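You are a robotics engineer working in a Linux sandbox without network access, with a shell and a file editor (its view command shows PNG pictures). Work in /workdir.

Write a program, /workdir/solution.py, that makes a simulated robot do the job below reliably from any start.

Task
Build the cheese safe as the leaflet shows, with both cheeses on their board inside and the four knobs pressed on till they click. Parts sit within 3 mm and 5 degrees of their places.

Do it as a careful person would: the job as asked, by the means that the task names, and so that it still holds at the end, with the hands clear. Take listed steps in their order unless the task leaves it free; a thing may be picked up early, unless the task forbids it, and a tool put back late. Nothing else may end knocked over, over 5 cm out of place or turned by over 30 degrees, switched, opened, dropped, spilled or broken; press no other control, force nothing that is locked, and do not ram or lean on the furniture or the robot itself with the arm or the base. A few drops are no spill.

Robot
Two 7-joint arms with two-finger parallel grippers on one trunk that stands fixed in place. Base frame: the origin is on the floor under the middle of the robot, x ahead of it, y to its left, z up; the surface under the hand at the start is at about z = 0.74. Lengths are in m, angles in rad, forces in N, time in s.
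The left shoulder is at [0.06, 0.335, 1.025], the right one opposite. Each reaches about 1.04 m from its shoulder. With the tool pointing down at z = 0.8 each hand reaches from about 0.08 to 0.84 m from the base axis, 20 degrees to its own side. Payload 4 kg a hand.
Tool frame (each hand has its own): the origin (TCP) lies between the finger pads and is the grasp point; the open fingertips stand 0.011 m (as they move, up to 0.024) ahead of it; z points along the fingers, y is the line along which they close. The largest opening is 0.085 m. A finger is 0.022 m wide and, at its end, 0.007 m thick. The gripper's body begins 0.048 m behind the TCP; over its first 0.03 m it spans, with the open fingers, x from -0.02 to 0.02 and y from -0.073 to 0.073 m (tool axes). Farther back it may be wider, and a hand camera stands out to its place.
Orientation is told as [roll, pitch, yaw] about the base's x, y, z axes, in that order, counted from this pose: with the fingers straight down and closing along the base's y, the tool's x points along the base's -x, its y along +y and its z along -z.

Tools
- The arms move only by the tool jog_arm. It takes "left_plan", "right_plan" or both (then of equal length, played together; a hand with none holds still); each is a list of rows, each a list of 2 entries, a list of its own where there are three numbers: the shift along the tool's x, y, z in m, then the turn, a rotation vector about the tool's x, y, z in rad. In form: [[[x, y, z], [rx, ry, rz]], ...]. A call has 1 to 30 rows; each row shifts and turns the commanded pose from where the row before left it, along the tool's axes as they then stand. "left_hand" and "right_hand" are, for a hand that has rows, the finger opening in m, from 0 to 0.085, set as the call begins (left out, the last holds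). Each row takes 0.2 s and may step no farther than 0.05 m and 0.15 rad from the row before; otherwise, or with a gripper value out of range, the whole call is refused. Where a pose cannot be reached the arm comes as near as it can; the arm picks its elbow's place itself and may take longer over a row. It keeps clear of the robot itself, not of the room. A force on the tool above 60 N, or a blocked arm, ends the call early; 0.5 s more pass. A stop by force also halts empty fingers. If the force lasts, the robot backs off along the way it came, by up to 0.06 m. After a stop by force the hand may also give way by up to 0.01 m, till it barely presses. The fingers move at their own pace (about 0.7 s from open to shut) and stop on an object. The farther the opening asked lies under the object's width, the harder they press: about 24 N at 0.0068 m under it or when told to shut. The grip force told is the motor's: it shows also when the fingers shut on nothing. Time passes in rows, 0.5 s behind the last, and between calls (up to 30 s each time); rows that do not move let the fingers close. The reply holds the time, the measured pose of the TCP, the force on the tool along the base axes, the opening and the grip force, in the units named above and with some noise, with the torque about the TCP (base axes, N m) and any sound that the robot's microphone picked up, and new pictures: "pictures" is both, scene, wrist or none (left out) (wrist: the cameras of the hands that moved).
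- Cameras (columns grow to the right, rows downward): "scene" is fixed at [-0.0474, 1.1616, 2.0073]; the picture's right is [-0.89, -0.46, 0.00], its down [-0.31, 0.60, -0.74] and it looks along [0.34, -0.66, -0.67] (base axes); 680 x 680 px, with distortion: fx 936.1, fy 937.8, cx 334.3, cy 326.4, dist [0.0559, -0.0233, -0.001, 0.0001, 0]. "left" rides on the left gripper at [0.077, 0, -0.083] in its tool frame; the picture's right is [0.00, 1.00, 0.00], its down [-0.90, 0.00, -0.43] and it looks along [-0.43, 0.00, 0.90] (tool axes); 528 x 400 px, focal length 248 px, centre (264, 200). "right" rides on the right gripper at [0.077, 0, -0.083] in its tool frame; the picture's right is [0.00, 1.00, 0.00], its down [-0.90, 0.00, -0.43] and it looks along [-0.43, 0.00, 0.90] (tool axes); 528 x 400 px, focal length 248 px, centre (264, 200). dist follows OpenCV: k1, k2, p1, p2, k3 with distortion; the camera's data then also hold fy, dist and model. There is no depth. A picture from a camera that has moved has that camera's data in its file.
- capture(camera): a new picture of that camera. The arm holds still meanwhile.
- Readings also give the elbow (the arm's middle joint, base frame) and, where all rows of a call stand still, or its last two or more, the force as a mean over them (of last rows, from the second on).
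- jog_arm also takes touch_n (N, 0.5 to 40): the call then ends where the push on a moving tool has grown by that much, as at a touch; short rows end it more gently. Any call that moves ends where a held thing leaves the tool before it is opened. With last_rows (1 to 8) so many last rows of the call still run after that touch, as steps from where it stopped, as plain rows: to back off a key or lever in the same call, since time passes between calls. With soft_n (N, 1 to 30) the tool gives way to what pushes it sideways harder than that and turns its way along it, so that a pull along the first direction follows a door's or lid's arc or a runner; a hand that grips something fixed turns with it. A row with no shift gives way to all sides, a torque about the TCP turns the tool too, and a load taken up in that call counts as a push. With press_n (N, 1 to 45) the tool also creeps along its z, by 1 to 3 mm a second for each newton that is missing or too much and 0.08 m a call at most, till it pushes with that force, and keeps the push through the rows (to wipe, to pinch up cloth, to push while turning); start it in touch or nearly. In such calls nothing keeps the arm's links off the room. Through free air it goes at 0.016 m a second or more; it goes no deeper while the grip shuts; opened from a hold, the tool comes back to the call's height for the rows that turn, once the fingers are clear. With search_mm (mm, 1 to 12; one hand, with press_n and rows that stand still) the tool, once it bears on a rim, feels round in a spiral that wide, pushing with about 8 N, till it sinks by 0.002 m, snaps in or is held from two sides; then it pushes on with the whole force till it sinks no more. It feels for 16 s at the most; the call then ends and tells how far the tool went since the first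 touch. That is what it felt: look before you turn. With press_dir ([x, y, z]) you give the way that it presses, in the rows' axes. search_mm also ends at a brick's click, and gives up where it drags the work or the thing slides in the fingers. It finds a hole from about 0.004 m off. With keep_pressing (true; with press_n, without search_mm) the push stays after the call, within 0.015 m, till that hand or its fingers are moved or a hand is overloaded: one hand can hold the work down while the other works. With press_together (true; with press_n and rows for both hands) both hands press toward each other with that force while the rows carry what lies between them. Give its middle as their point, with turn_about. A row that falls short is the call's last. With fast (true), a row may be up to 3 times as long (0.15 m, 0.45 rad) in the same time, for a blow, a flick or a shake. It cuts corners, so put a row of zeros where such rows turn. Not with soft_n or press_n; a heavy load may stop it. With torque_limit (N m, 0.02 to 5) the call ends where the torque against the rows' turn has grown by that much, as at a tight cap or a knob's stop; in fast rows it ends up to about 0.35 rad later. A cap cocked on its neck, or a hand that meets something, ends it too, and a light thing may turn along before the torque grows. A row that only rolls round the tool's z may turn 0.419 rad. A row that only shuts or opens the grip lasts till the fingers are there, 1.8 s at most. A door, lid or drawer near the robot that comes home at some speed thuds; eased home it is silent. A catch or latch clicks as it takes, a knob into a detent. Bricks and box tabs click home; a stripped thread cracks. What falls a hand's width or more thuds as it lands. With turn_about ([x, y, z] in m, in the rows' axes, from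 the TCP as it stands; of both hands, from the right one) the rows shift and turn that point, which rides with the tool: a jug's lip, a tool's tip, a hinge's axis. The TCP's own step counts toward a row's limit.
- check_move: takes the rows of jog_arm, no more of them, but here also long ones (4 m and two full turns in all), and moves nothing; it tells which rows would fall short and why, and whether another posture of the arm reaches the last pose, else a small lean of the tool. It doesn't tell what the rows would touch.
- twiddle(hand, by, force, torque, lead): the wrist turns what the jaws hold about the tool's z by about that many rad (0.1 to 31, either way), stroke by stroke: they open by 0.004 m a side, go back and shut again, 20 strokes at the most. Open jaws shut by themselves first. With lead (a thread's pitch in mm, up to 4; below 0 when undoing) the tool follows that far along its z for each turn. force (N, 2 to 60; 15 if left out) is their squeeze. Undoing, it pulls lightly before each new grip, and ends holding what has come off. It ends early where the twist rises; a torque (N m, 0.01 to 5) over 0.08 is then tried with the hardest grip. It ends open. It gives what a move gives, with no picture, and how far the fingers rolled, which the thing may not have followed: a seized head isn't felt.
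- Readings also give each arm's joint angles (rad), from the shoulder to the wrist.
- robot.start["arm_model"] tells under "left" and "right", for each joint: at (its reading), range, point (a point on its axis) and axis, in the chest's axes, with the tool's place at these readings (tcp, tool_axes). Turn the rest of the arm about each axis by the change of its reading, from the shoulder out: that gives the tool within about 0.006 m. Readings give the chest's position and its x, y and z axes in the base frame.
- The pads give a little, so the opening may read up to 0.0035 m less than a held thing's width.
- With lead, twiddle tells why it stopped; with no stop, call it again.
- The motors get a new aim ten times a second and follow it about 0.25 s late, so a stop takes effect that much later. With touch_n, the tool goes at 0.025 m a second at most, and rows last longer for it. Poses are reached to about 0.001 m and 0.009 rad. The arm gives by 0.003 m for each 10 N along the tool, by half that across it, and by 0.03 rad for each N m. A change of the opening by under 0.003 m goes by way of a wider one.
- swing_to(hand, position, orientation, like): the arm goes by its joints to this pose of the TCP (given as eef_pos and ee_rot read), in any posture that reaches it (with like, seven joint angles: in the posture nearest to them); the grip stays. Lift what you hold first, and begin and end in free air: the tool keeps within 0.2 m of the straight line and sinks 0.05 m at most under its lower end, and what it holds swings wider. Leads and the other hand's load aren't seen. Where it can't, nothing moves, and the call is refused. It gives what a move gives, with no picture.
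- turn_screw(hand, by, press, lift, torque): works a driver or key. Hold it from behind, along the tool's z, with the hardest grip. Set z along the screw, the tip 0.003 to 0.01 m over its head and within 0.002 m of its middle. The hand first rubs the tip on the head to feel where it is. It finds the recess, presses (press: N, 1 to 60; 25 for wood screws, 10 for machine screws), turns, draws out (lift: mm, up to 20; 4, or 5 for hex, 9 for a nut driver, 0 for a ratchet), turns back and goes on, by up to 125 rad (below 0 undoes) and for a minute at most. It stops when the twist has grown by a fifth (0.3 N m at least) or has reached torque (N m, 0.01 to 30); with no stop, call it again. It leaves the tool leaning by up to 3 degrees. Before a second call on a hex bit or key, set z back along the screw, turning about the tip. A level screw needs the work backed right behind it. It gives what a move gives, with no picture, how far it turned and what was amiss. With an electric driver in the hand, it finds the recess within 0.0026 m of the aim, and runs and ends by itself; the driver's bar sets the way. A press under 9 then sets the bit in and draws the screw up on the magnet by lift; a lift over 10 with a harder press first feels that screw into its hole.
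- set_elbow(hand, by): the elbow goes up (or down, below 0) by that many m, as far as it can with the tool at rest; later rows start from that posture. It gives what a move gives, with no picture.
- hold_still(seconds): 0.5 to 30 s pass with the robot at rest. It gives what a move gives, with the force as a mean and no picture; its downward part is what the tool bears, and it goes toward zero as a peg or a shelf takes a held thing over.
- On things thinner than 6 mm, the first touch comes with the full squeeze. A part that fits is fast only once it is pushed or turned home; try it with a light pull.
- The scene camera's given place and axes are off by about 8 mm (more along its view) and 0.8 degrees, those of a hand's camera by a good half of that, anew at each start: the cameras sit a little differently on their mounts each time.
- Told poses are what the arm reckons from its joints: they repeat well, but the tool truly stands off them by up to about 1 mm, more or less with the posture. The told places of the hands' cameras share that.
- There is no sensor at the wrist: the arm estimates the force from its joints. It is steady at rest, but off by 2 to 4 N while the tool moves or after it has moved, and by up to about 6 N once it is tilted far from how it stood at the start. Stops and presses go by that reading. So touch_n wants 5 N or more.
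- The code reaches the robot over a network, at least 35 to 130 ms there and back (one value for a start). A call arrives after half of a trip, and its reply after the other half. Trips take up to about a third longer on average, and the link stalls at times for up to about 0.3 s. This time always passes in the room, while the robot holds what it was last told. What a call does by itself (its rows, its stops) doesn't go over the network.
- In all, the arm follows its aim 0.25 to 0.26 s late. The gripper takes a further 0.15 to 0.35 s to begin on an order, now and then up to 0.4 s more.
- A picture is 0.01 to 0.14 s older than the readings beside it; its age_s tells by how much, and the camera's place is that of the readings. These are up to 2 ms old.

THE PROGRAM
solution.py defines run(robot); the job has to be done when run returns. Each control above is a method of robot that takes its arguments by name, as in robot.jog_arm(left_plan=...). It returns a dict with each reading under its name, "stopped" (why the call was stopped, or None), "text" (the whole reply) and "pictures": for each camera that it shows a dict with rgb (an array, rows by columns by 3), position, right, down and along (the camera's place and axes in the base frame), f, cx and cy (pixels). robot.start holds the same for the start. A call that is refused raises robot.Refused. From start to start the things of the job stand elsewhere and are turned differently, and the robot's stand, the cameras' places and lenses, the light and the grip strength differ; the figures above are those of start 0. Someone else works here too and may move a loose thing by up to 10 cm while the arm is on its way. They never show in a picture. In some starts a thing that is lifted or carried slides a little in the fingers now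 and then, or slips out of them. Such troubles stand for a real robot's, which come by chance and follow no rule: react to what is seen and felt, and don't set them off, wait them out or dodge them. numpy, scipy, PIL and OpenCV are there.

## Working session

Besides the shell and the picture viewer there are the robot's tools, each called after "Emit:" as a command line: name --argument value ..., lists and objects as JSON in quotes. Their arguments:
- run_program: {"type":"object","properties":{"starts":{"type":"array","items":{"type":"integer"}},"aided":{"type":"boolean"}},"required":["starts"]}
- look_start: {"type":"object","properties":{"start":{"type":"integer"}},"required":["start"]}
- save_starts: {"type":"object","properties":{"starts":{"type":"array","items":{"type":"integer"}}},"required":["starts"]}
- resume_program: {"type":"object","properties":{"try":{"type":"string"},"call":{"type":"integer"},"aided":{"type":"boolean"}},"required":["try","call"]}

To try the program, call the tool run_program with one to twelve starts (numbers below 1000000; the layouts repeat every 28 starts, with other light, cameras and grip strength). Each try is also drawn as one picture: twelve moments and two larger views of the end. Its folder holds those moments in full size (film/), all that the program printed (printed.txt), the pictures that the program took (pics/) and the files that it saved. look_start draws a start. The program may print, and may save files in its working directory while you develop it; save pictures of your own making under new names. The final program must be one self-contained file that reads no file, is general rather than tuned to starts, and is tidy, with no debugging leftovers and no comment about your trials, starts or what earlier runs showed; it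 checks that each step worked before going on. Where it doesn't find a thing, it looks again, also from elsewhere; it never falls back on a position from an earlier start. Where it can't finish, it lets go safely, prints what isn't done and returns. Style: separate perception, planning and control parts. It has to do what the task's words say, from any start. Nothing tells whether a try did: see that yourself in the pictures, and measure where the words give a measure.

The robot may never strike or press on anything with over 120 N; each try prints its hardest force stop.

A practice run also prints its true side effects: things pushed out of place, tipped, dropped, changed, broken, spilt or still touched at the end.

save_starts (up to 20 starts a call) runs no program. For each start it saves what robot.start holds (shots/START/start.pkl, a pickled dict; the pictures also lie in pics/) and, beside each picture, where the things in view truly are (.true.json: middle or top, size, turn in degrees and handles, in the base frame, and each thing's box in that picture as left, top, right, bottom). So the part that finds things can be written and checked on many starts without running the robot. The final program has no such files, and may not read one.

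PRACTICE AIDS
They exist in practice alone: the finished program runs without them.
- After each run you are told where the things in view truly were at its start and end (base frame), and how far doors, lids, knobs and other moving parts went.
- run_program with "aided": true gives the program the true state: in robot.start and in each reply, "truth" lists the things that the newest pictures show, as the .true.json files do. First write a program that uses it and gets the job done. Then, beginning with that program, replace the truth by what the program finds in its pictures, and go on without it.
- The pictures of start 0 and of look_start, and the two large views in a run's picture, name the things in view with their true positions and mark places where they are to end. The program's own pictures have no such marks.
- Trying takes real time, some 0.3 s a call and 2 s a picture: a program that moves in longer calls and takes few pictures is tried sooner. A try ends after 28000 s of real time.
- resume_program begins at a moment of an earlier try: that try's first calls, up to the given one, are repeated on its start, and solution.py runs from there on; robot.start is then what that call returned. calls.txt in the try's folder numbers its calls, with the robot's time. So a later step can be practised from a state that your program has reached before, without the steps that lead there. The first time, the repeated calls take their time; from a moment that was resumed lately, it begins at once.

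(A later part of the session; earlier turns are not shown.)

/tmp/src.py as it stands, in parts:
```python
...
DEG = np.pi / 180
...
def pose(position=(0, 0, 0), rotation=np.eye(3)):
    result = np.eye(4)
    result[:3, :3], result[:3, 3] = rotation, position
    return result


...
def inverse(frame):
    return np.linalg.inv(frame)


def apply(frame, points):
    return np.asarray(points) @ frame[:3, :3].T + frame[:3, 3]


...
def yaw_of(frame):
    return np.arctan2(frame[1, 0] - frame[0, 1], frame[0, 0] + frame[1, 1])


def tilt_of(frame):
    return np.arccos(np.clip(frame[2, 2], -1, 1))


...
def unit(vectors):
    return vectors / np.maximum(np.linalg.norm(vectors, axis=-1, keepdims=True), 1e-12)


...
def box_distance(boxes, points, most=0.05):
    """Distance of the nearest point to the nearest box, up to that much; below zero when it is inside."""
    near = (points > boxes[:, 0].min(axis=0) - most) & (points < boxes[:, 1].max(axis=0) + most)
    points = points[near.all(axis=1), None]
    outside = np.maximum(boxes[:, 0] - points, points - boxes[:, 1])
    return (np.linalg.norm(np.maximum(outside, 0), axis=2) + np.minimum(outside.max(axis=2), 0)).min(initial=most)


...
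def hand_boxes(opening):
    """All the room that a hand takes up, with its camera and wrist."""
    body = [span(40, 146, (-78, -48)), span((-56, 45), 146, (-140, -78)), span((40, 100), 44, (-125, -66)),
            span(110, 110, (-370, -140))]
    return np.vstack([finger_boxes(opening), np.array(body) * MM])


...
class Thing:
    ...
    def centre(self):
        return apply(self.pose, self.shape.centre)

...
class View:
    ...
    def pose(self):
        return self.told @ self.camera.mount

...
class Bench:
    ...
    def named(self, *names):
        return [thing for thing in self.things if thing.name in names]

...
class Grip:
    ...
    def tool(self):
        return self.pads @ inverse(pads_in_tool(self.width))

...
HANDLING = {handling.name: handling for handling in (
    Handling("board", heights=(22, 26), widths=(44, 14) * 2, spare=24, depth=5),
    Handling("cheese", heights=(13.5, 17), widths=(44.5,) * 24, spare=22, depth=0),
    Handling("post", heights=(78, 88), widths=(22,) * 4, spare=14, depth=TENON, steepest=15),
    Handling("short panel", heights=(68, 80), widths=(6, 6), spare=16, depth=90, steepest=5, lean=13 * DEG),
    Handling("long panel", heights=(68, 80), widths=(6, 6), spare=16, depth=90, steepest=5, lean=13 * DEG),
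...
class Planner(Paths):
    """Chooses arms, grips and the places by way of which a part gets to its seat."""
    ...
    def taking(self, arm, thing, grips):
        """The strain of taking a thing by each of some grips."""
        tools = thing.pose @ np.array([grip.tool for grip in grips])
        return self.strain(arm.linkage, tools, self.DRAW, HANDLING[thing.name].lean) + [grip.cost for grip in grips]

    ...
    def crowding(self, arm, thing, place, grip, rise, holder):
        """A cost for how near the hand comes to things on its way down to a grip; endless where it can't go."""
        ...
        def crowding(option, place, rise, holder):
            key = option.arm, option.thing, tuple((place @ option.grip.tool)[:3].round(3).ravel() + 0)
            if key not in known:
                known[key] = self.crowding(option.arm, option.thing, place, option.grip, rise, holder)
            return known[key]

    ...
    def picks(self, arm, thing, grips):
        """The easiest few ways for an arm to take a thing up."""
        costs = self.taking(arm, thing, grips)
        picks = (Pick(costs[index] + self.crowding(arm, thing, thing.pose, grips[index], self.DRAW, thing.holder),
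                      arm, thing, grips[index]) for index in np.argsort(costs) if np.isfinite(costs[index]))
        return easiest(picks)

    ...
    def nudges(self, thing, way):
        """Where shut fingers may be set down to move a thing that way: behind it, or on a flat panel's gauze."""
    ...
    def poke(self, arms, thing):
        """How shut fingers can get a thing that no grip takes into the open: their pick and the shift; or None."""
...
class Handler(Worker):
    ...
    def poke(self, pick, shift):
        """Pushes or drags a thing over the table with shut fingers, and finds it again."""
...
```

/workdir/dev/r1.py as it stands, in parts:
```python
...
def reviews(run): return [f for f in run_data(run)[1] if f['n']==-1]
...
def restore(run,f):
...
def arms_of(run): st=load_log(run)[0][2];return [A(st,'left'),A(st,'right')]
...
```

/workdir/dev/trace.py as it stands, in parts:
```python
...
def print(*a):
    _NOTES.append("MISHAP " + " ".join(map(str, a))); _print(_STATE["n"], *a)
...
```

```bash
cd /workdir; cat dev/src/60_job.py | head -320
```

```text
# ======================================================================================
# The job
# ======================================================================================

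class Worker:
    """Both arms at the bench: getting about, and finding things."""

    SURVEYS = ((((0.62, 0.06, 1.12), 0, 25), ((0.66, 0.02, 1.04), -90, 10),
                ((0.62, -0.04, 1.02), 90, 10), ((0.56, -0.12, 1.02), -140, 0)),
               (((0.56, 0.22, 1.06), -20, 15), ((0.68, -0.1, 1.04), 10, 20),
                ((0.5, 0.05, 1.04), 140, 0), ((0.46, -0.05, 1.04), -60, 5)))

    def __init__(self, robot):
        self.arms = [Arm(robot, "left"), Arm(robot, "right")]
        self.arm, self.helper = self.arms
        self.bench = Bench()
        self.planner = Planner(self.bench)
        self.load = None
        self.watched = None

    @property
    def free_air(self):
        """The height from which on a hand may swing."""
        return self.bench.height + (0.33 if self.load else 0.25)

    def rise(self, arm, height):
        if height - arm.aim[2, 3] > 5 * MM:
            arm.lift(height - arm.aim[2, 3], rest=0)

    def park(self, arm):
        place = hand_pose((0.36, arm.outward * 0.56, 1.08), arm.outward * 0.6)
        if gap(arm.tool, place)[0] > 0.02:
            self.rise(arm, self.bench.height + 0.25)
            arm.swing(place)

    def use(self, arm):
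        """Makes room for one arm by parking the other."""
        if self.watched:
            self.park(self.helper)
        self.arm, self.helper = self.arms if arm is self.arms[0] else self.arms[::-1]
        self.watched = None
        self.park(self.helper)

    def carry(self):
        """Brings the model of the held thing along with the hand, if it is still there."""
        if self.load:
            thing, hold, grip, _ = self.load
            thing.pose = self.arm.tool @ hold
            if not self.arm.holds(grip.width):
                self.load = None
                thing.pose = shifted(thing.pose, (self.bench.height - thing.skin[:, 2].min()) * Z)
                raise Mishap(f"the {thing.name} fell out of the fingers", thing)

    def move(self, *path, **options):
        """Follows a path on which nothing should be met."""
        arrived = self.arm.follow(*path, **options)
        self.carry()
        if not arrived:
            raise Mishap(f"the {self.arm.side} arm was stopped on its way")

    def cross(self, end, opening=None, look=False):
        """Goes over all things till the hand is above a pose; gives the rest of the way down."""
        arm = self.arm
        spread = round(opening or arm.opening, 3)
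        route = self.planner.route(arm.linkage, arm.angles, arm.aim, end, spread, self.load)
        if route is None or not self.load and abs(arm.angles[2]) > 0.35:
            if gateway := self.planner.gateway(arm.linkage, end, self.free_air, spread, self.load):
                self.rise(arm, self.free_air)
                self.carry()
                arm.swing(gateway[0])
                route = gateway[1]
        if route is None:
            raise Mishap(f"there is no way for the {arm.side} arm")
        self.move(*route[0], opening=opening, pace=0.026 if self.load else 0.048, look=look)
        return route[1]

    def travel(self, end, opening=None):
        """Goes over all things to a pose, feeling its way down, and looks from there."""
        self.move(*self.cross(end, opening), touch_n=12, look=True)

    def overview(self, survey):
        """Pictures of the whole table, from both hands."""
        views = []
        for arm, middle in zip(self.arms, (0.15, -0.3)):
            self.use(arm)
            self.rise(arm, self.free_air)
            for (x, y, z), heading, pitch in survey:
                arm.swing(hand_pose((x, middle + arm.outward * y, z), arm.outward * heading * DEG, pitch * DEG))
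                views.append(arm.look())
        return views

    def survey(self, study):
        """Has a method of the bench study the whole table, from more sides if it misses something."""
        views = []
        for survey in self.SURVEYS:
            views += self.overview(survey)
            missing = study(views)
            if not missing:
                return
        raise Mishap("not found: " + ", ".join(missing))

    def look_round(self, thing, spot):
        """Studies the table round a spot from several sides."""
        views = []
        for arm, lookout in self.planner.lookouts(self.arms, thing, spot):
            with suppress(Mishap):
                self.use(arm)
                self.travel(lookout, 0.085)
                views.append(arm.view)
        if views:
            self.bench.review(views, 0.15)

    def comb(self, thing):
        """Searches the whole table for a thing: from above, where it was glimpsed, and in the nooks."""
        with suppress(Mishap):
            self.survey(self.bench.review)
        for spot in [point for point, _ in thing.glimpses[-1:]] + self.planner.nooks():
            if thing.astray:
                self.look_round(thing, spot)
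        if thing.astray:
            raise Mishap(f"the {thing.name} is nowhere to be found")

    def search(self, thing):
        """Looks for a thing that has been moved or dropped: from round about, and else all over the table.

        What is found from afar is looked at again from nearby.
        """
        spots = []
        while len(spots) < 4 and all(np.linalg.norm((thing.centre - spot)[:2]) > 0.05 for spot in spots):
            spots.append(thing.centre)
            thing.astray, thing.mirages = True, ()
            self.look_round(thing, thing.centre)
            if thing.astray:
                thing.mirages = spots[1:]
                self.comb(thing)

    def see(self, thing):
        """Updates a thing, and what it stands in, from the last view, in which it has to be about where it was."""
        if thing.holder:
            self.see(thing.holder)
        found = self.bench.track(thing, [self.arm.view])
        if found.bad:
            raise Mishap(f"the {thing.name} isn't where it was", thing)
        thing.astray = False
        return found

    def watch(self, seat):
        """Has the other arm look at a seat from the side."""
        if seat.carrier and not self.watched:
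            point = apply(seat.goal, PARTS[seat.name].centre) + 0.75 * seat.hover * Z
            for post in self.planner.watchposts(self.helper, self.arm, point)[:5]:
                with suppress(Mishap):
                    self.helper.swing(post)
                    self.watched = seat.carrier
                    return

    def views(self):
        """The last view, and one from the arm that watches, made to agree with it on where the carrier stands."""
        if self.watched:
            side = self.helper.look()
            found = self.bench.discord(self.watched, side)
            if found.good:
                side.told = inverse(found.change) @ side.told
                return [self.arm.view, side]
        return [self.arm.view]


class Handler(Worker):
    """Takes things up and puts them into seats."""

    def reach(self, pick):
        """Brings the open fingers round a thing."""
        arm, thing, grip = pick.arm, pick.thing, pick.grip
        way = lane(thing.pose @ grip.onset)

        def grasp(rise=0.0):
            return arm.linkage.eased(shifted(thing.pose @ grip.onset, rise * way))

        def check(close):
            planned = grasp()
            self.see(thing)
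            if thing.shape is POST and not close:
                self.bench.face_grooves(thing, [arm.view])
            if thing.shape is CHEESE and close and not (thing.fallen or thing.fumbles):
                self.bench.face_top(thing, arm.view)
            if np.greater(gap(planned, grasp()), ((4 if close else 12) * MM, 20 * DEG)).any():
                raise Mishap(f"the {thing.name} stands otherwise than was thought")

        above = np.max((thing.skin - (thing.pose @ grip.pads)[:3, 3]) @ way) + 35 * MM
        self.use(arm)
        self.travel(grasp(above), grip.opening)
        check(close=False)
        arm.follow(grasp(above - 20 * MM), rest=0)
        if arm.follow(grasp(), touch_n=10, look=True):
            check(close=True)
            if gap(arm.tool, grasp())[0] > 1.5 * MM:
                arm.follow(arm.corrected(grasp()))
        elif not thing.fallen or gap(arm.tool, grasp())[0] > 4 * MM:
            arm.follow(shifted(arm.aim, above * way))
            raise Mishap(f"the hand met something at the {thing.name}", thing)
        else:
            arm.follow(shifted(arm.aim, 1.5 * MM * way))

    def gripped(self, pick):
        """The load of a hand that has just shut: the pads have centred the thing and turned it square to them."""
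        error = along_pads(inverse(pick.arm.tool) @ pick.thing.pose @ pick.grip.tool)
        return Load(pick.thing, error @ inverse(pick.grip.tool), pick.grip, pick.thing.pose)

    def take(self, pick):
        """Grips a thing and draws it out of its place."""
        arm, thing, grip = pick.arm, pick.thing, pick.grip
        self.reach(pick)
        if grip.outward:
            arm.follow(arm.aim @ pose(13 * MM * Z), touch_n=5, rest=3)
            arm.follow(arm.aim @ pose(1.2 * MM * Z))
            for opening in (3.5 * MM, 0.3 * MM, -3 * MM):
                arm.follow(opening=grip.width + opening, rest=4)
        if thing.shape is CHEESE:
            arm.grip_gently(grip.width)
        else:
            arm.shut()
        if not arm.holds(grip.width):
            self.give_up(pick, f"the fingers missed the {thing.name}")
        load, low = self.gripped(pick), arm.tool
        arm.follow(arm.linkage.eased(shifted(arm.aim, Planner.DRAW * lane(arm.aim))), pace=0.008, rest=2)
        if not arm.holds(grip.width):
            self.give_up(pick, f"the {thing.name} slipped out")
        if gap(arm.tool, low)[0] < Planner.DRAW / 2:
            arm.follow(low, touch_n=8)
            self.give_up(pick, f"the {thing.name} can't be drawn out")
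        thing.holder, thing.fumbles, thing.glimpses, self.load = None, 0, (), load

    def give_up(self, pick, reason):
        """Draws the fingers off a thing that they have failed to take; other grips are favoured from then on."""
        pick.grip.cost += 0.3
        pick.thing.fumbles += 1
        pick.arm.open(pick.grip.opening)
        pick.arm.follow(pick.arm.linkage.eased(shifted(pick.arm.aim, 0.05 * lane(pick.arm.aim))))
        raise Mishap(reason, pick.thing)

    def see_load(self):
        """Measures how the thing sits in the hand."""
        self.carry()
        thing, _, grip, _ = self.load
        pads = self.arm.tool @ pads_in_tool(grip.width)
        if self.bench.track_held(thing, self.views(), pads, rolls=thing.shape is KNOB or grip.outward).bad:
            raise Mishap(f"the {thing.name} isn't to be made out in the hand")
        self.load = self.load._replace(hold=inverse(self.arm.tool) @ thing.pose)

    def hand_over(self, plan):
        """Passes the held thing to the other hand."""
        giver, taker, thing = self.arm, plan.arm, plan.thing
        self.travel(plan.meeting @ inverse(self.load.hold))
        self.see_load()
        self.move(plan.meeting @ inverse(self.load.hold), pace=0.01)
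        taker.swing(thing.pose @ plan.grip.tool @ pose(-Planner.REACH_IN * Z))
        for back in (65 * MM, 0):
            target = thing.pose @ plan.grip.tool @ pose(-back * Z)
            arrived = taker.follow(target, opening=plan.grip.opening, touch_n=7, look=True)
            if (found := self.bench.discord(thing, taker.view)).good:
                thing.pose = found.change @ thing.pose
        if arrived:
            taker.shut()
        if not (arrived and taker.holds(plan.grip.width)):
            taker.open(plan.grip.opening)
            taker.follow(taker.aim @ pose(-Planner.REACH_IN * Z))
            raise Mishap(f"the {thing.name} couldn't be handed over")
        self.load = self.gripped(plan)._replace(origin=self.load.origin)
        giver.open(plan.giver.grip.opening)
        giver.follow(giver.aim @ pose(-Planner.REACH_IN * Z), pace=0.015)
        self.use(taker)

    def above(self, plan, rise, skew):
        """The tool's pose for the held thing that far above its goal, turned by skew about the end that is in view."""
        tool = shifted(plan.seat.spun(plan.spin) @ inverse(self.load.hold), rise * Z)
        return turned(tool, skew * Z, apply(tool, 0.05 * X))

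    def see_seat(self, seat):
        if seat.carrier:
            self.see(seat.carrier)
        for guide in seat.guides:
            self.bench.track_guide(guide.part, guide.drawn, self.arm.view)

    def line_up(self, plan, skew):
        """Brings the held thing down to just above the mouth of its seat, measuring both on the way."""
        arm, seat, skin = self.arm, plan.seat, plan.thing.shape.skin
        for rise in (seat.hover, seat.depth + 3 * MM):
            target = self.above(plan, rise, skew)
            sink = plan.thing.skin[:, 2].min() - apply(target @ self.load.hold, skin)[:, 2].min()
            self.move(arm.linkage.eased(shifted(target, max(sink, 0) * Z)), target, touch_n=8, look=True)
            if seat.name != "roof":
                self.see_seat(seat)
            self.see_load()
        target, foot = self.above(plan, seat.depth + 3 * MM, skew), apply(self.load.hold, skin[skin[:, 2] < 5 * MM])
        for _ in range(3):
            astray = np.linalg.norm((apply(arm.tool, foot) - apply(target, foot))[:, :2], axis=1).max()
            if astray < 0.8 * MM and gap(arm.tool, target)[1] < 0.012:
                break
            arm.follow(between(arm.aim, arm.corrected(target), 0.7))

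    def still_up(self, seat):
        """How far the held thing is above its goal."""
        self.carry()
        return self.load.thing.centre[2] - apply(seat.goal, self.load.thing.shape.centre)[2]

    def push(self, seat, force):
        """Lowers the held thing till it bears; tells how far it then is above its goal."""
        self.arm.follow(shifted(self.arm.aim, -(self.still_up(seat) + 6 * MM) * Z), touch_n=force, rest=2)
        return self.still_up(seat)

    def enter_grooves(self):
        """Lowers a panel a little way, and checks that no corner has caught on a post and swung it in the fingers."""
        hold = self.load.hold
        free = self.arm.follow(shifted(self.arm.aim, -12 * MM * Z), touch_n=7, look=True)
        self.see_load()
        if not free or gap(hold, self.load.hold)[1] > 0.03:
            raise Mishap(f"the {self.load.thing.name} caught on a post")
```

```bash
cd /workdir; cat dev/src/60_job.py | tail -n +321; cat dev/r6.py dev/r1.py
```

```text
    def lower(self, plan):
        """Lowers the held thing into its seat, till it is felt to be all the way in."""
        arm, seat, heard = self.arm, plan.seat, len(self.arm.sounds)
        if seat.name == "cheese":
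            arm.follow(shifted(arm.aim, -self.still_up(seat) * Z), touch_n=6)
        elif not seat.carrier:
            arm.follow(shifted(arm.aim, (self.bench.height - arm.aim[2, 3]) * Z), pace=0.004, touch_n=6)
        elif seat.name == "knob":
            for force in (7, 10, 14):
                if "snap" not in arm.sounds[heard:] and (force < 14 or self.still_up(seat) < 6 * MM):
                    self.push(seat, force)
        else:
            grooved = seat.guides and "panel" in seat.name
            if grooved:
                self.enter_grooves()
            if self.push(seat, 7) > max(seat.depth / 2, 3 * MM) and not grooved:
                arm.press(12, search_mm=4)
            if self.still_up(seat) > 3 * MM:
                self.push(seat, 10)
        short = self.still_up(seat) > np.clip(seat.depth / 2, 3.5 * MM, 7 * MM) and "snap" not in arm.sounds[heard:]
        if short and not self.looks_seated(plan):
            raise Mishap(f"the {seat.name} doesn't go in")

    def looks_seated(self, plan):
        """Whether the views show the held thing in its seat rather than where the hand has it, as after a slide."""
        self.arm.look()
        views, places = self.views(), (plan.seat.spun(plan.spin), plan.thing.pose)
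        seated, held = (self.bench.support_at(plan.thing, place, views) for place in places)
        return seated > max(held + 0.05, LIKELY)

    def try_seat(self, plan, skew):
        """Carries the held thing over its seat and puts it in; tells whether the grip still allows that."""
        seat = plan.seat
        self.cross(self.above(plan, seat.hover, skew), look=True)
        if skew or "panel" in seat.name:
            self.watch(seat)
        self.carry()
        if seat.name != "roof":
            self.see_seat(seat)
        self.see_load()
        slid = np.greater(gap(self.load.actual.pads, plan.grip.pads), (3 * MM, 3 * DEG)).any()
        if slid and not self.planner.allows(plan, self.load.actual):
            return False
        self.line_up(plan, skew)
        self.lower(plan)
        return True

    def insert(self, plan):
        """Brings the held thing into a seat and lets go of it."""
        thing, seat = plan.thing, plan.seat
        self.use(plan.arm)
        for skew in (0, 0.008, -0.008):
            try:
                if not self.try_seat(plan, skew):
                    break
                thing.pose, thing.holder, seat.part = seat.spun(plan.spin), seat.carrier, thing
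                thing.fallen = thing.astray = tilt_of(thing.pose) > 0.2
                return self.let_go(plan)
            except Mishap as mishap:
                if not self.load:
                    raise
                print(f"{mishap}; trying again")
                self.arm.lift(max(seat.hover - self.still_up(seat), 5 * MM), pace=0.01)
                self.carry()
                if seat.carrier and seat.carrier.astray:
                    self.arm.lift(0.06, look=True)
                    self.carry()
                    self.bench.relocate(seat.carrier, [self.arm.view], 0.13)
                    seat.carrier.astray = False
        raise Mishap(f"the {seat.name} can't be put in")

    def let_go(self, pick):
        """Opens the fingers, draws them off the thing and looks at it."""
        self.arm.open(pick.grip.opening)
        self.load = None
        self.arm.lift(pick.thing.skin[:, 2].max() - self.arm.tool[2, 3] + 58 * MM, look=True)

    def put_away(self):
        """Puts the held thing into its rack or on the table, or at least sets it down without a fall."""
        thing, _, grip, _ = self.load
        with suppress(Mishap):
            if plan := self.planner.stowage(self.arm, self.load):
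                self.insert(plan)
        thing.astray = True
        if self.load:
            self.arm.lift(self.bench.height - thing.skin[:, 2].min(), touch_n=6)
            self.carry()
            self.let_go(Pick(0, self.arm, thing, grip))

    def bring(self, plan):
        """Carries a transfer through; the hands are empty afterwards, come what may."""
        thing = plan.thing
        thing.haunts = thing.haunt, replace(thing, pose=plan.seat.spun(plan.spin), holder=plan.seat.carrier).haunt
        try:
            self.take(plan.giver or plan)
            plan.seat.part = None
            if plan.giver:
                self.hand_over(plan)
            self.insert(plan)
        finally:
            if self.load:
                self.put_away()

    def poke(self, pick, shift):
        """Pushes or drags a thing over the table with shut fingers, and finds it again."""
        arm, thing, way = pick.arm, pick.thing, unit(shift)
        self.reach(pick)
        thing.fumbles, start = 0, arm.tool
        if pick.grip.outward:
            arm.follow(shifted(arm.aim, -20 * MM * Z), touch_n=5, rest=2)
            arm.press(9, shifted(arm.aim, shift + 10 * MM * way), pace=0.004, rest=1)
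        else:
            arm.follow(shifted(arm.aim, shift + 10 * MM * way), touch_n=7)
        thing.pose = shifted(thing.pose, (arm.tool - start)[:3, 3] * (X + Y) - 10 * MM * way)
        arm.follow(shifted(arm.aim, 2 * MM * (Z - way)), arm.linkage.eased(shifted(arm.aim, 0.07 * Z)))
        self.search(thing)

    def slide(self, carrier, shift):
        """Slides the base or a rack over the table by a part that sits in it."""
        back, plans = inverse(carrier.pose), []
        for part in self.bench.family(carrier)[1:]:
            if part.shape.symmetry:
                there = Seat(part.name, carrier, back @ shifted(part.pose, shift))
                plans.append(self.planner.transfer(self.arms, [part], there, HANDLING[part.name].grips, 0))
        plan = min(filter(None, plans), key=lambda plan: plan.cost, default=None)
        if plan is None:
            raise Mishap(f"the {carrier.name} can't be shifted")
        self.reach(plan)
        self.arm.shut()
        way, goal = unit(shift), carrier.pose[:3, 3] + shift
        for _ in range(3):
            rest = (goal - carrier.pose[:3, 3]) @ way
            if rest > 1.5 * MM:
                self.arm.follow(shifted(self.arm.aim, rest * way), pace=0.005, look=True)
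                self.bench.move(carrier, pose(rest * way))
                self.bench.track(carrier, [self.arm.view], lead=0)
        self.arm.follow(shifted(self.arm.aim, -3 * MM * way))
        self.let_go(plan)
        self.see(plan.thing)


class Builder(Handler):
    """Takes the leaflet's steps one by one, looking before and after each."""

    TRIES = 14

    def __init__(self, robot):
        super().__init__(robot)
        self.seats = []
        self.homes = {}

    @property
    def open_seats(self):
        return [seat for seat in self.seats if not seat.done]

    def loose_parts(self, name):
        return [thing for thing in self.bench.named(name) if all(seat.part is not thing for seat in self.seats)]

    def bring_nearer(self, base):
        """Slides the base nearer, by the board in it, if the arms can't reach all seats; tells whether it did."""
        shift = self.planner.base_shift(self.arms, base, self.open_seats) if self.seats[0].done else 0 * X
        if shift.any():
            self.slide(base, shift)
        return shift.any()

    def clear_way(self, seat, parts):
        """Slides a rack aside where it bars the way to a part, or else pushes the part into the open."""
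        racks = [rack for rack in self.bench.named("post rack", "panel rack") if len(self.bench.family(rack)) > 1]
        if clearing := self.planner.way_clearing(self.arms, parts, seat, racks):
            self.homes.setdefault(clearing[0], clearing[0].centre)
            self.slide(*clearing)
        elif poke := first(self.planner.poke(self.arms, part) for part in parts if not part.holder):
            self.poke(*poke)
        else:
            raise Mishap(f"no {seat.name} can be brought to its place", max(parts, key=lambda part: part.fallen))

    def tidy(self):
        """Slides the racks back that have been moved aside by more than a little."""
        while self.homes:
            rack, home = self.homes.popitem()
            if np.linalg.norm(home - rack.centre) > 0.045:
                self.slide(rack, (home - rack.centre) * (X + Y))

    def choose(self, seat):
        """Plans the next move for a seat: with the part that is in it already, a fallen one, or any loose one."""
        def rescue(things):
            return first(self.planner.rescue(self.arms, thing, seat) for thing in things)

        for _ in range(4):
            parts = [seat.part] if seat.part else self.loose_parts(seat.name)
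            fallen, standing = [part for part in parts if part.fallen], [part for part in parts if not part.fallen]
            if poke := first(self.planner.poke(self.arms, part) for part in fallen if part.fumbles >= 2):
                self.poke(*poke)
                continue
            if plan := rescue(fallen) or self.planner.transfer(self.arms, standing, seat, HANDLING[seat.name].grips):
                return plan
            if not self.bring_nearer(seat.carrier):
                if plan := rescue(standing):
                    return plan
                self.clear_way(seat, parts)
        raise Mishap(f"the way to a {seat.name} is still barred")

    def clicked(self, seat, sounds):
        """Whether a knob is fast, by what was heard; a pop that isn't its own puts the other knobs in doubt."""
        fast = seat.clicked
        for sound in sounds:
            if sound == "pop" and not fast:
                for other in self.seats:
                    other.done &= other.name != "knob"
            fast = {"snap": True, "pop": False}.get(sound, fast)
        return fast

    def fill(self, seat):
        """Brings a part into a seat, or a step nearer to it, and checks how it sits.

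        A post that has been lying is looked at from all sides, as its grooves may have been hidden.
        """
        if seat is self.seats[1]:
            self.bring_nearer(seat.carrier)
        plan = self.choose(seat)
        if plan.seat.name == "roof" and plan.seat is seat and not seat.part:
            self.use(plan.arm)
            self.travel(shifted(seat.spun(plan.spin) @ plan.grip.tool, 24 * MM * Z), plan.grip.opening)
            self.see_seat(seat)
        plan.arm.sounds.clear()
        unsure = plan.thing.shape is POST and plan.thing.fallen
        try:
            self.bring(plan)
        finally:
            seat.clicked = seat.name == "knob" and self.clicked(seat, plan.arm.sounds)
        found = self.bench.track(plan.thing, self.views())
        if plan.thing.shape is POST:
            self.bench.face_grooves(plan.thing, [self.arm.view])
        seen = found.good and found.support > (0.5 if seat.name == "cheese" else 0.6)
        if unsure or not (seen and plan.seat.holds(plan.thing)):
            raise Mishap(f"the {seat.name} needs a closer look", plan.thing)
        if plan.seat is seat:
            if seat.name == "knob" and not seat.clicked:
                raise Mishap("the knob didn't click")
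            seat.done = True
            self.tidy()

    def take_stock(self):
        """Notes which seats hold their parts, after things have been found anew.

        Where a part has been put in again and again, and still seems a little off, the pictures are trusted less.
        """
        for seat in self.seats:
            if seat.done and seat.holds(seat.part, 5 * MM, 6 * DEG):
                continue
            if seat.part and not seat.taken_by(seat.part):
                seat.part, seat.clicked = None, False
            for part in self.loose_parts(seat.name):
                if not seat.part and seat.taken_by(part):
                    seat.part = part
            if seat.part:
                seat.part.holder, seat.part.fallen = seat.carrier, False
            fast, leeway = seat.clicked or seat.name != "knob", np.interp(seat.tries, (1, 4), (3.5, 5)) * MM
            seat.done = bool(seat.part and seat.holds(seat.part, leeway, 6 * DEG) and fast)

    def build(self):
        self.survey(self.bench.discover)
        self.seats = leaflet_seats(self.bench.named("base")[0])
        while self.open_seats:
            seat = self.open_seats[0]
            seat.tries += 1
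            if seat.tries > self.TRIES:
                raise Mishap(f"giving up on a {seat.name}")
            try:
                self.fill(seat)
            except Mishap as mishap:
                print(f"{mishap}; looking again")
                for thing in self.bench.things:
                    if thing.astray:
                        self.search(thing)
                if seat.tries % 4 == 0:
                    self.survey(self.bench.review)
                self.take_stock()


def run(robot):
    builder = Builder(robot)
    try:
        builder.build()
    except (Mishap, ArithmeticError, LookupError, ValueError) as trouble:
        print(f"stopping: {trouble}")
    for arm in (builder.helper, builder.arm):
        with suppress(Mishap):
            builder.park(arm)
    left = [seat.name for seat in builder.open_seats] if builder.seats else list(PARTS)
    print("not in place: " + ", ".join(left) if left else "the cheese safe is built")
from r1 import *
run='036_start218';R=reviews(run);print([f['ns'][0] for f in R])
f=[f for f in R if f['ns'][0]>145][0]
B,views,T=restore(run,f);arms=arms_of(run);P=Planner(B)
ch=[t for t in B.named('cheese') if t.fallen][0];ch.astray=False;rack,=B.named('panel rack')
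print(ch.centre,rack.centre,[t.name for t in B.stack(rack)])
B.move(rack,pose(np.array([-0.071,0.071,0])));print(ch.centre,rack.centre,[t.name for t in B.stack(rack)])
seats=leaflet_seats(B.named('base')[0]);seats[0].part=B.named('board')[0]
print(ch.pose.round(3))
for t in B.family(rack): print(t.name,t.centre.round(3))
gs=HANDLING['cheese'].relays[-96:]
for arm in arms:
    c=P.taking(arm,ch,gs);print(arm.side,np.isfinite(c).sum())
    for i in np.argsort(c)[:16]:
        g=gs[i];tool=ch.pose@g.tool
        near=min((box_distance(hand_boxes(g.opening),apply(inverse(tool),t.skin)),t.name) for t in B.things if t is not ch)
        print(round(c[i],2),tool[:3,2].round(2),tool[:3,3].round(3),P.crowding(arm,ch,ch.pose,g,P.DRAW,None),near)
# offline: replay the reviews of a run
from lib import *
from p1 import NAMES,A
import sys,os
def reviews(run): return [f for f in run_data(run)[1] if f['n']==-1]
_O={}
def outline_of(run):
    if run not in _O: _O[run]=Chart(views_of(pics(run)[:8])[0],*Bench.AREA).table(0.74)
    return _O[run]
def restore(run,f):
    P=run_data(run)[0];B=Bench();B.outline=outline_of(run);B.height=f['height']
    B.things=[Thing(b[0],SHAPES[b[0]],b[1].copy(),None,b[3],b[4]) for b in f['bench']]
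    for t,b in zip(B.things,f['bench']):
        t.holder=None if b[2] is None else B.things[b[2]]
        if len(b)>5: t.haunts=[(None if h is None else B.things[h],p) for h,p in b[5]]
    views=[]
    for n,m,bal in zip(f['ns'],f['mounts'],f['balance']):
        s=P[n];c=Camera();c.mount,c.balance=m,bal;views.append(View(s['pic'],c,tool_of(s['out'],s['side']),s['out'][s['side']+'_width']))
    T=[]
    for n in f['ns']:
        tr=P[n]['out'].get('truth') or [];T+=tr['things'] if isinstance(tr,dict) else tr
    return B,views,T
def err(t,T,B=None):
    m=[x for x in T if NAMES.get(x['name'])==t.name and not (B and any(np.linalg.norm(o.centre-x['centre'])<0.012 for o in B.things if o.name==t.name and not o.astray))]
    if not m: return '?'
    x=min(m,key=lambda x:np.linalg.norm(t.centre-x['centre']));return f"{np.linalg.norm(t.centre-x['centre'])*1e3:.0f}mm t{tilt_of(t.pose)/DEG:.0f}/{x['tilt']}"
def arms_of(run): st=load_log(run)[0][2];return [A(st,'left'),A(st,'right')]
def cases(args):
    for arg in args:
        run,*ns=arg.split(':');run='026_start'+run if '_' not in run else run
        for f in reviews(run):
            if ns and str(f['ns'][0]) not in ns or len(f['ns'])>8: continue
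            B,views,T=restore(run,f)
            for part in [t for t in B.things if t.astray and t.name in PARTS]: yield f"{run[1:3]}_{run[9:]}:{f['ns'][0]} v{len(views)} {part.name}",B,views,T,part
if __name__=='__main__':
    for label,B,views,T,part in cases(sys.argv[1:]):
        t0=time.time();W=Swarm(B,part,views);S=[(m,W.credit(t.pose),t) for m,t in B.sightings(part,views,W) if B.has_room(t,B.besides(part))];S=sorted(S,key=lambda x:-x[0]-0.1*x[1])
        o=S[:1]
        for x in S[1:]:
            if len(o)<3 and all(np.linalg.norm(x[2].centre-y[2].centre)>0.008 for y in o): o.append(x)
        print(label,' '.join(f'[{m:.2f} {c:.1f} {err(t,T,B)} {(t.centre*1e3).round() if os.environ.get("AT") else ""}]' for m,c,t in o),f'{time.time()-t0:.0f}s',flush=True)
```

```bash
cd /workdir/dev
cat > r7.py <<'E'
from r1 import *
import sys
run=sys.argv[1];R=reviews(run);print([f['ns'][0] for f in R])
f=R[int(sys.argv[2]) if len(sys.argv)>2 else -1]
B,views,T=restore(run,f);arms=arms_of(run);P=Planner(B)
for t in B.things: print(t.name,t.centre.round(3),round(tilt_of(t.pose)/DEG),round(yaw_of(t.pose)/DEG),t.holder and t.holder.name,t.fallen,t.astray)
post=[t for t in B.named('post') if tilt_of(t.pose)>0.5][0];post.astray=False
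print(post.pose.round(3))
H=HANDLING['post']
for label,gs in (('rescues',H.rescues),('relays',H.relays)):
  for arm in arms:
    c=P.taking(arm,post,gs);print(label,arm.side,np.isfinite(c).sum(),len(P.picks(arm,post,gs)))
    for i in np.argsort(c)[:6]:
        if not np.isfinite(c[i]): break
        g=gs[i];tool=post.pose@g.tool
        near=min((round(box_distance(hand_boxes(g.opening),apply(inverse(tool),t.skin)),4),t.name) for t in B.things if t is not post)
        print('  ',round(c[i],2),tool[:3,2].round(2),tool[:3,3].round(3),P.crowding(arm,post,post.pose,g,P.DRAW,None),near)
runs=P.runs(post,0.12);print('runs',[(round(np.degrees(np.arctan2(r[0][1],r[0][0]))),len(r)) for r in runs])
for r in runs:
    way=unit(r[0]);print(round(np.degrees(np.arctan2(way[1],way[0]))),[len(P.picks(a,post,P.nudges(post,way))) for a in arms],end='; ')
print(P.poke(arms,post))
E
for s in 238 242 245; do echo == $s; OMP_NUM_THREADS=1 timeout 300 python r7.py 038_start$s 2>&1 | cut -c1-220; done
```

```text
== 238
[72, 93, 105, 177, 187, 213, 231, 245, 257, 269, 281, 295, 312, 324, 336, 348, 362, 379, 391, 403, 415, 429, 446, 459]
base [0.55  0.011 0.754] 0 16 None False False
roof [0.645 0.255 0.761] 0 90 None False False
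panel rack [ 0.675 -0.251  0.752] 0 -92 None False False
short panel [ 0.615 -0.249  0.792] 0 -92 panel rack False False
short panel [ 0.655 -0.25   0.792] 0 -92 panel rack False False
long panel [ 0.695 -0.251  0.792] 0 -92 panel rack False False
long panel [ 0.735 -0.253  0.792] 0 -92 panel rack False False
board [0.551 0.011 0.787] 0 16 base False False
post rack [0.499 0.237 0.752] 0 80 None False False
post [ 0.566 -0.042  0.78 ] 90 108 None True True
post [0.611 0.088 0.817] 0 -164 base False False
post [ 0.489 -0.066  0.817] 0 17 base False False
post [ 0.641 -0.02   0.817] 0 105 base False False
leaflet [ 0.834 -0.114  0.74 ] 0 -2 None False False
cheese [0.519 0.002 0.793] 1 31 base False False
cheese [0.582 0.02  0.793] 1 46 base False False
knob [0.778 0.113 0.753] 0 0 None False False
knob [0.776 0.354 0.753] 0 0 None False False
knob [0.71  0.404 0.753] 0 0 None False False
knob [0.592 0.383 0.753] 0 0 None False False
[[-0.292  0.002 -0.956  0.627]
 [ 0.956 -0.013 -0.292 -0.024]
 [-0.013 -1.     0.002  0.78 ]
 [ 0.     0.     0.     1.   ]]
rescues left 52 0
   0.01 [ 0.   -0.01 -1.  ] [ 0.586 -0.036  0.794] inf (np.float64(-0.0196), 'post')
   0.04 [-0.16 -0.06 -0.98] [ 0.589 -0.035  0.794] inf (np.float64(-0.0111), 'post')
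   0.04 [ 0.17  0.04 -0.99] [ 0.584 -0.036  0.794] inf (np.float64(-0.0095), 'post')
   0.05 [ 0.   -0.01 -1.  ] [ 0.586 -0.036  0.794] inf (np.float64(-0.0042), 'post')
   0.08 [ 0.17  0.04 -0.99] [ 0.584 -0.036  0.794] inf (np.float64(-0.0206), 'post')
   0.08 [-0.16 -0.06 -0.98] [ 0.589 -0.035  0.794] inf (np.float64(-0.0168), 'post')
rescues right 52 0
   0.0 [ 0.   -0.01 -1.  ] [ 0.586 -0.036  0.794] inf (np.float64(-0.0196), 'post')
   0.03 [ 0.17  0.04 -0.99] [ 0.584 -0.036  0.794] inf (np.float64(-0.0095), 'post')
   0.03 [-0.16 -0.06 -0.98] [ 0.589 -0.035  0.794] inf (np.float64(-0.0111), 'post')
   0.09 [ 0.   -0.01 -1.  ] [ 0.586 -0.036  0.794] inf (np.float64(-0.0042), 'post')
   0.11 [ 0.17  0.04 -0.99] [ 0.584 -0.036  0.794] inf (np.float64(-0.0206), 'post')
   0.12 [-0.16 -0.06 -0.98] [ 0.589 -0.035  0.794] inf (np.float64(-0.0168), 'post')
relays left 140 0
   0.01 [ 0.   -0.01 -1.  ] [ 0.569 -0.041  0.794] inf (np.float64(-0.0204), 'post')
   0.04 [-0.16 -0.06 -0.98] [ 0.571 -0.04   0.794] inf (np.float64(-0.0201), 'post')
   0.04 [ 0.17  0.04 -0.99] [ 0.567 -0.042  0.794] inf (np.float64(-0.0064), 'post')
   0.05 [ 0.   -0.01 -1.  ] [ 0.569 -0.041  0.794] inf (np.float64(-0.0195), 'post')
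   0.08 [ 0.17  0.04 -0.99] [ 0.567 -0.042  0.794] inf (np.float64(-0.022), 'post')
   0.08 [-0.16 -0.06 -0.98] [ 0.571 -0.04   0.794] inf (np.float64(-0.0043), 'post')
relays right 140 0
   0.0 [ 0.   -0.01 -1.  ] [ 0.569 -0.041  0.794] inf (np.float64(-0.0204), 'post')
   0.03 [ 0.17  0.04 -0.99] [ 0.567 -0.042  0.794] inf (np.float64(-0.0064), 'post')
   0.03 [-0.16 -0.06 -0.98] [ 0.571 -0.04   0.794] inf (np.float64(-0.0201), 'post')
   0.09 [ 0.   -0.01 -1.  ] [ 0.569 -0.041  0.794] inf (np.float64(-0.0195), 'post')
   0.11 [ 0.17  0.04 -0.99] [ 0.567 -0.042  0.794] inf (np.float64(-0.022), 'post')
   0.12 [-0.16 -0.06 -0.98] [ 0.571 -0.04   0.794] inf (np.float64(-0.0043), 'post')
runs [(165, 1), (-135, 1), (-120, 1), (-105, 12), (-90, 12), (-75, 12), (-60, 12)]
165 [10, 10]; -135 [0, 0]; -120 [0, 0]; -105 [0, 0]; -90 [0, 0]; -75 [0, 0]; -60 [0, 0]; None
== 242
[76, 97, 108, 164, 200, 210, 223, 234, 245, 257, 274, 287, 298, 309, 321, 338, 351, 362, 373, 385, 402, 415]
base [ 0.676 -0.068  0.755] 0 92 None False False
roof [0.756 0.149 0.762] 0 174 None False False
panel rack [ 0.684 -0.289  0.752] 0 -95 None False False
short panel [ 0.625 -0.284  0.792] 0 -95 panel rack False False
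short panel [ 0.664 -0.288  0.792] 0 -95 panel rack False False
long panel [ 0.704 -0.291  0.792] 0 -95 panel rack False False
long panel [ 0.744 -0.294  0.792] 0 -95 panel rack False False
board [ 0.677 -0.069  0.788] 0 92 base False False
post rack [0.534 0.216 0.752] 0 101 None False False
post [ 0.808 -0.065  0.753] 89 11 None True True
post [0.73  0.014 0.817] 0 -178 base False False
post [ 0.624 -0.151  0.817] 0 2 base False False
post [ 0.736 -0.146  0.817] 0 92 base False False
leaflet [0.886 0.025 0.741] 0 1 None False False
cheese [ 0.678 -0.101  0.793] 2 92 base False False
cheese [ 0.676 -0.034  0.793] 1 92 base False False
knob [0.763 0.279 0.753] 0 0 None False False
knob [0.704 0.269 0.754] 0 0 None False False
knob [0.577 0.466 0.753] 0 0 None False False
knob [0.612 0.326 0.753] 0 0 None False False
[[ 0.99  -0.071 -0.12   0.816]
 [ 0.121  0.009  0.993 -0.128]
 [-0.069 -0.997  0.017  0.752]
 [ 0.     0.     0.     1.   ]]
rescues left 0 0
rescues right 0 0
relays left 0 0
relays right 0 0
runs [(0, 5), (15, 5), (30, 6), (45, 7), (60, 6), (75, 5), (90, 5), (105, 6), (120, 5), (135, 3), (150, 3), (165, 2), (180, 2), (-165, 2), (-150, 2), (-135, 3), (-120, 4), (-105, 8), (-90, 12), (-75, 12), (-60, 11), (-45
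0 [0, 0]; 15 [0, 0]; 30 [0, 0]; 45 [0, 0]; 60 [0, 0]; 75 [0, 0]; 90 [0, 0]; 105 [0, 0]; 120 [0, 3]; 135 [0, 2]; 150 [1, 1]; 165 [0, 0]; 180 [0, 0]; -165 [0, 0]; -150 [0, 0]; -135 [0, 3]; -120 [1, 2]; -105 [1, 0]; -90 [0,
== 245
[74, 92, 104, 144, 167, 191, 201, 243, 255, 269, 283, 296, 313, 327, 341, 355, 368, 385, 399, 413, 427, 440, 457, 471]
base [ 0.551 -0.202  0.754] 0 9 None False False
roof [0.626 0.049 0.761] 0 100 None False False
panel rack [ 0.634 -0.416  0.752] 0 -93 None False False
short panel [ 0.574 -0.413  0.792] 0 -93 panel rack False False
short panel [ 0.614 -0.415  0.792] 0 -93 panel rack False False
long panel [ 0.654 -0.417  0.792] 0 -93 panel rack False False
long panel [ 0.694 -0.42   0.792] 0 -93 panel rack False False
board [ 0.551 -0.202  0.787] 0 10 base False False
post rack [0.446 0.104 0.752] 0 97 None False False
post [ 0.639 -0.245  0.816] 0 99 base False False
post [ 0.481 -0.271  0.816] 0 10 base False False
post [ 0.621 -0.134  0.816] 0 -171 base False False
post [ 0.543 -0.039  0.751] 90 -169 None True True
leaflet [ 0.794 -0.28   0.74 ] 0 2 None False False
cheese [ 0.518 -0.208  0.793] 1 84 base False False
cheese [ 0.585 -0.196  0.792] 1 9 base False False
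knob [0.484 0.265 0.753] 0 0 None False False
knob [0.722 0.288 0.753] 0 0 None False False
knob [0.562 0.33  0.753] 0 0 None False False
knob [0.832 0.123 0.753] 0 0 None False False
[[-0.981 -0.008 -0.194  0.556]
 [-0.194 -0.006  0.981 -0.101]
 [-0.009  1.     0.005  0.751]
 [ 0.     0.     0.     1.   ]]
rescues left 56 0
   0.01 [ 0.01  0.01 -1.  ] [ 0.547 -0.06   0.765] inf (np.float64(-0.003), 'roof')
   0.03 [ 0.04 -0.16 -0.99] [ 0.547 -0.057  0.765] inf (np.float64(-0.003), 'roof')
   0.04 [-0.03  0.18 -0.98] [ 0.548 -0.062  0.765] inf (np.float64(-0.003), 'roof')
   0.06 [ 0.01  0.01 -1.  ] [ 0.547 -0.06   0.765] inf (np.float64(-0.003), 'roof')
   0.09 [ 0.04 -0.16 -0.99] [ 0.547 -0.057  0.765] inf (np.float64(-0.003), 'roof')
   0.1 [-0.03  0.18 -0.98] [ 0.548 -0.062  0.765] inf (np.float64(-0.003), 'roof')
rescues right 72 0
   0.02 [ 0.01  0.01 -1.  ] [ 0.547 -0.06   0.765] inf (np.float64(-0.003), 'roof')
   0.04 [ 0.01  0.01 -1.  ] [ 0.547 -0.06   0.765] inf (np.float64(-0.003), 'roof')
   0.04 [ 0.04 -0.16 -0.99] [ 0.547 -0.057  0.765] inf (np.float64(-0.003), 'roof')
   0.05 [-0.03  0.18 -0.98] [ 0.548 -0.062  0.765] inf (np.float64(-0.003), 'roof')
   0.06 [-0.03  0.18 -0.98] [ 0.548 -0.062  0.765] inf (np.float64(-0.003), 'roof')
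   0.07 [ 0.04 -0.16 -0.99] [ 0.547 -0.057  0.765] inf (np.float64(-0.003), 'roof')
relays left 140 0
   0.01 [ 0.01  0.01 -1.  ] [ 0.544 -0.042  0.765] inf (np.float64(-0.0026), 'roof')
   0.04 [ 0.04 -0.16 -0.99] [ 0.544 -0.04   0.765] inf (np.float64(-0.0026), 'roof')
   0.04 [-0.03  0.18 -0.98] [ 0.544 -0.045  0.765] inf (np.float64(-0.0026), 'roof')
   0.06 [ 0.01  0.01 -1.  ] [ 0.544 -0.042  0.765] inf (np.float64(-0.0026), 'roof')
   0.09 [ 0.04 -0.16 -0.99] [ 0.544 -0.04   0.765] inf (np.float64(-0.0026), 'roof')
   0.09 [-0.03  0.18 -0.98] [ 0.544 -0.045  0.765] inf (np.float64(-0.0026), 'roof')
relays right 180 0
   0.02 [ 0.01  0.01 -1.  ] [ 0.544 -0.042  0.765] inf (np.float64(-0.0026), 'roof')
   0.04 [ 0.01  0.01 -1.  ] [ 0.544 -0.042  0.765] inf (np.float64(-0.0026), 'roof')
   0.04 [ 0.04 -0.16 -0.99] [ 0.544 -0.04   0.765] inf (np.float64(-0.0026), 'roof')
   0.05 [-0.03  0.18 -0.98] [ 0.544 -0.045  0.765] inf (np.float64(-0.0026), 'roof')
   0.07 [-0.03  0.18 -0.98] [ 0.544 -0.045  0.765] inf (np.float64(-0.0026), 'roof')
   0.07 [ 0.04 -0.16 -0.99] [ 0.544 -0.04   0.765] inf (np.float64(-0.0026), 'roof')
runs [(105, 12), (120, 8), (135, 5), (150, 3), (165, 3), (180, 3), (-165, 3), (-150, 3), (-135, 1), (-120, 1), (-105, 1), (-90, 1), (-75, 1)]
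105 [0, 0]; 120 [0, 0]; 135 [10, 10]; 150 [10, 10]; 165 [0, 0]; 180 [0, 0]; -165 [0, 0]; -150 [0, 0]; -135 [0, 0]; -120 [0, 0]; -105 [0, 0]; -90 [0, 0]; -75 [10, 10]; None
```

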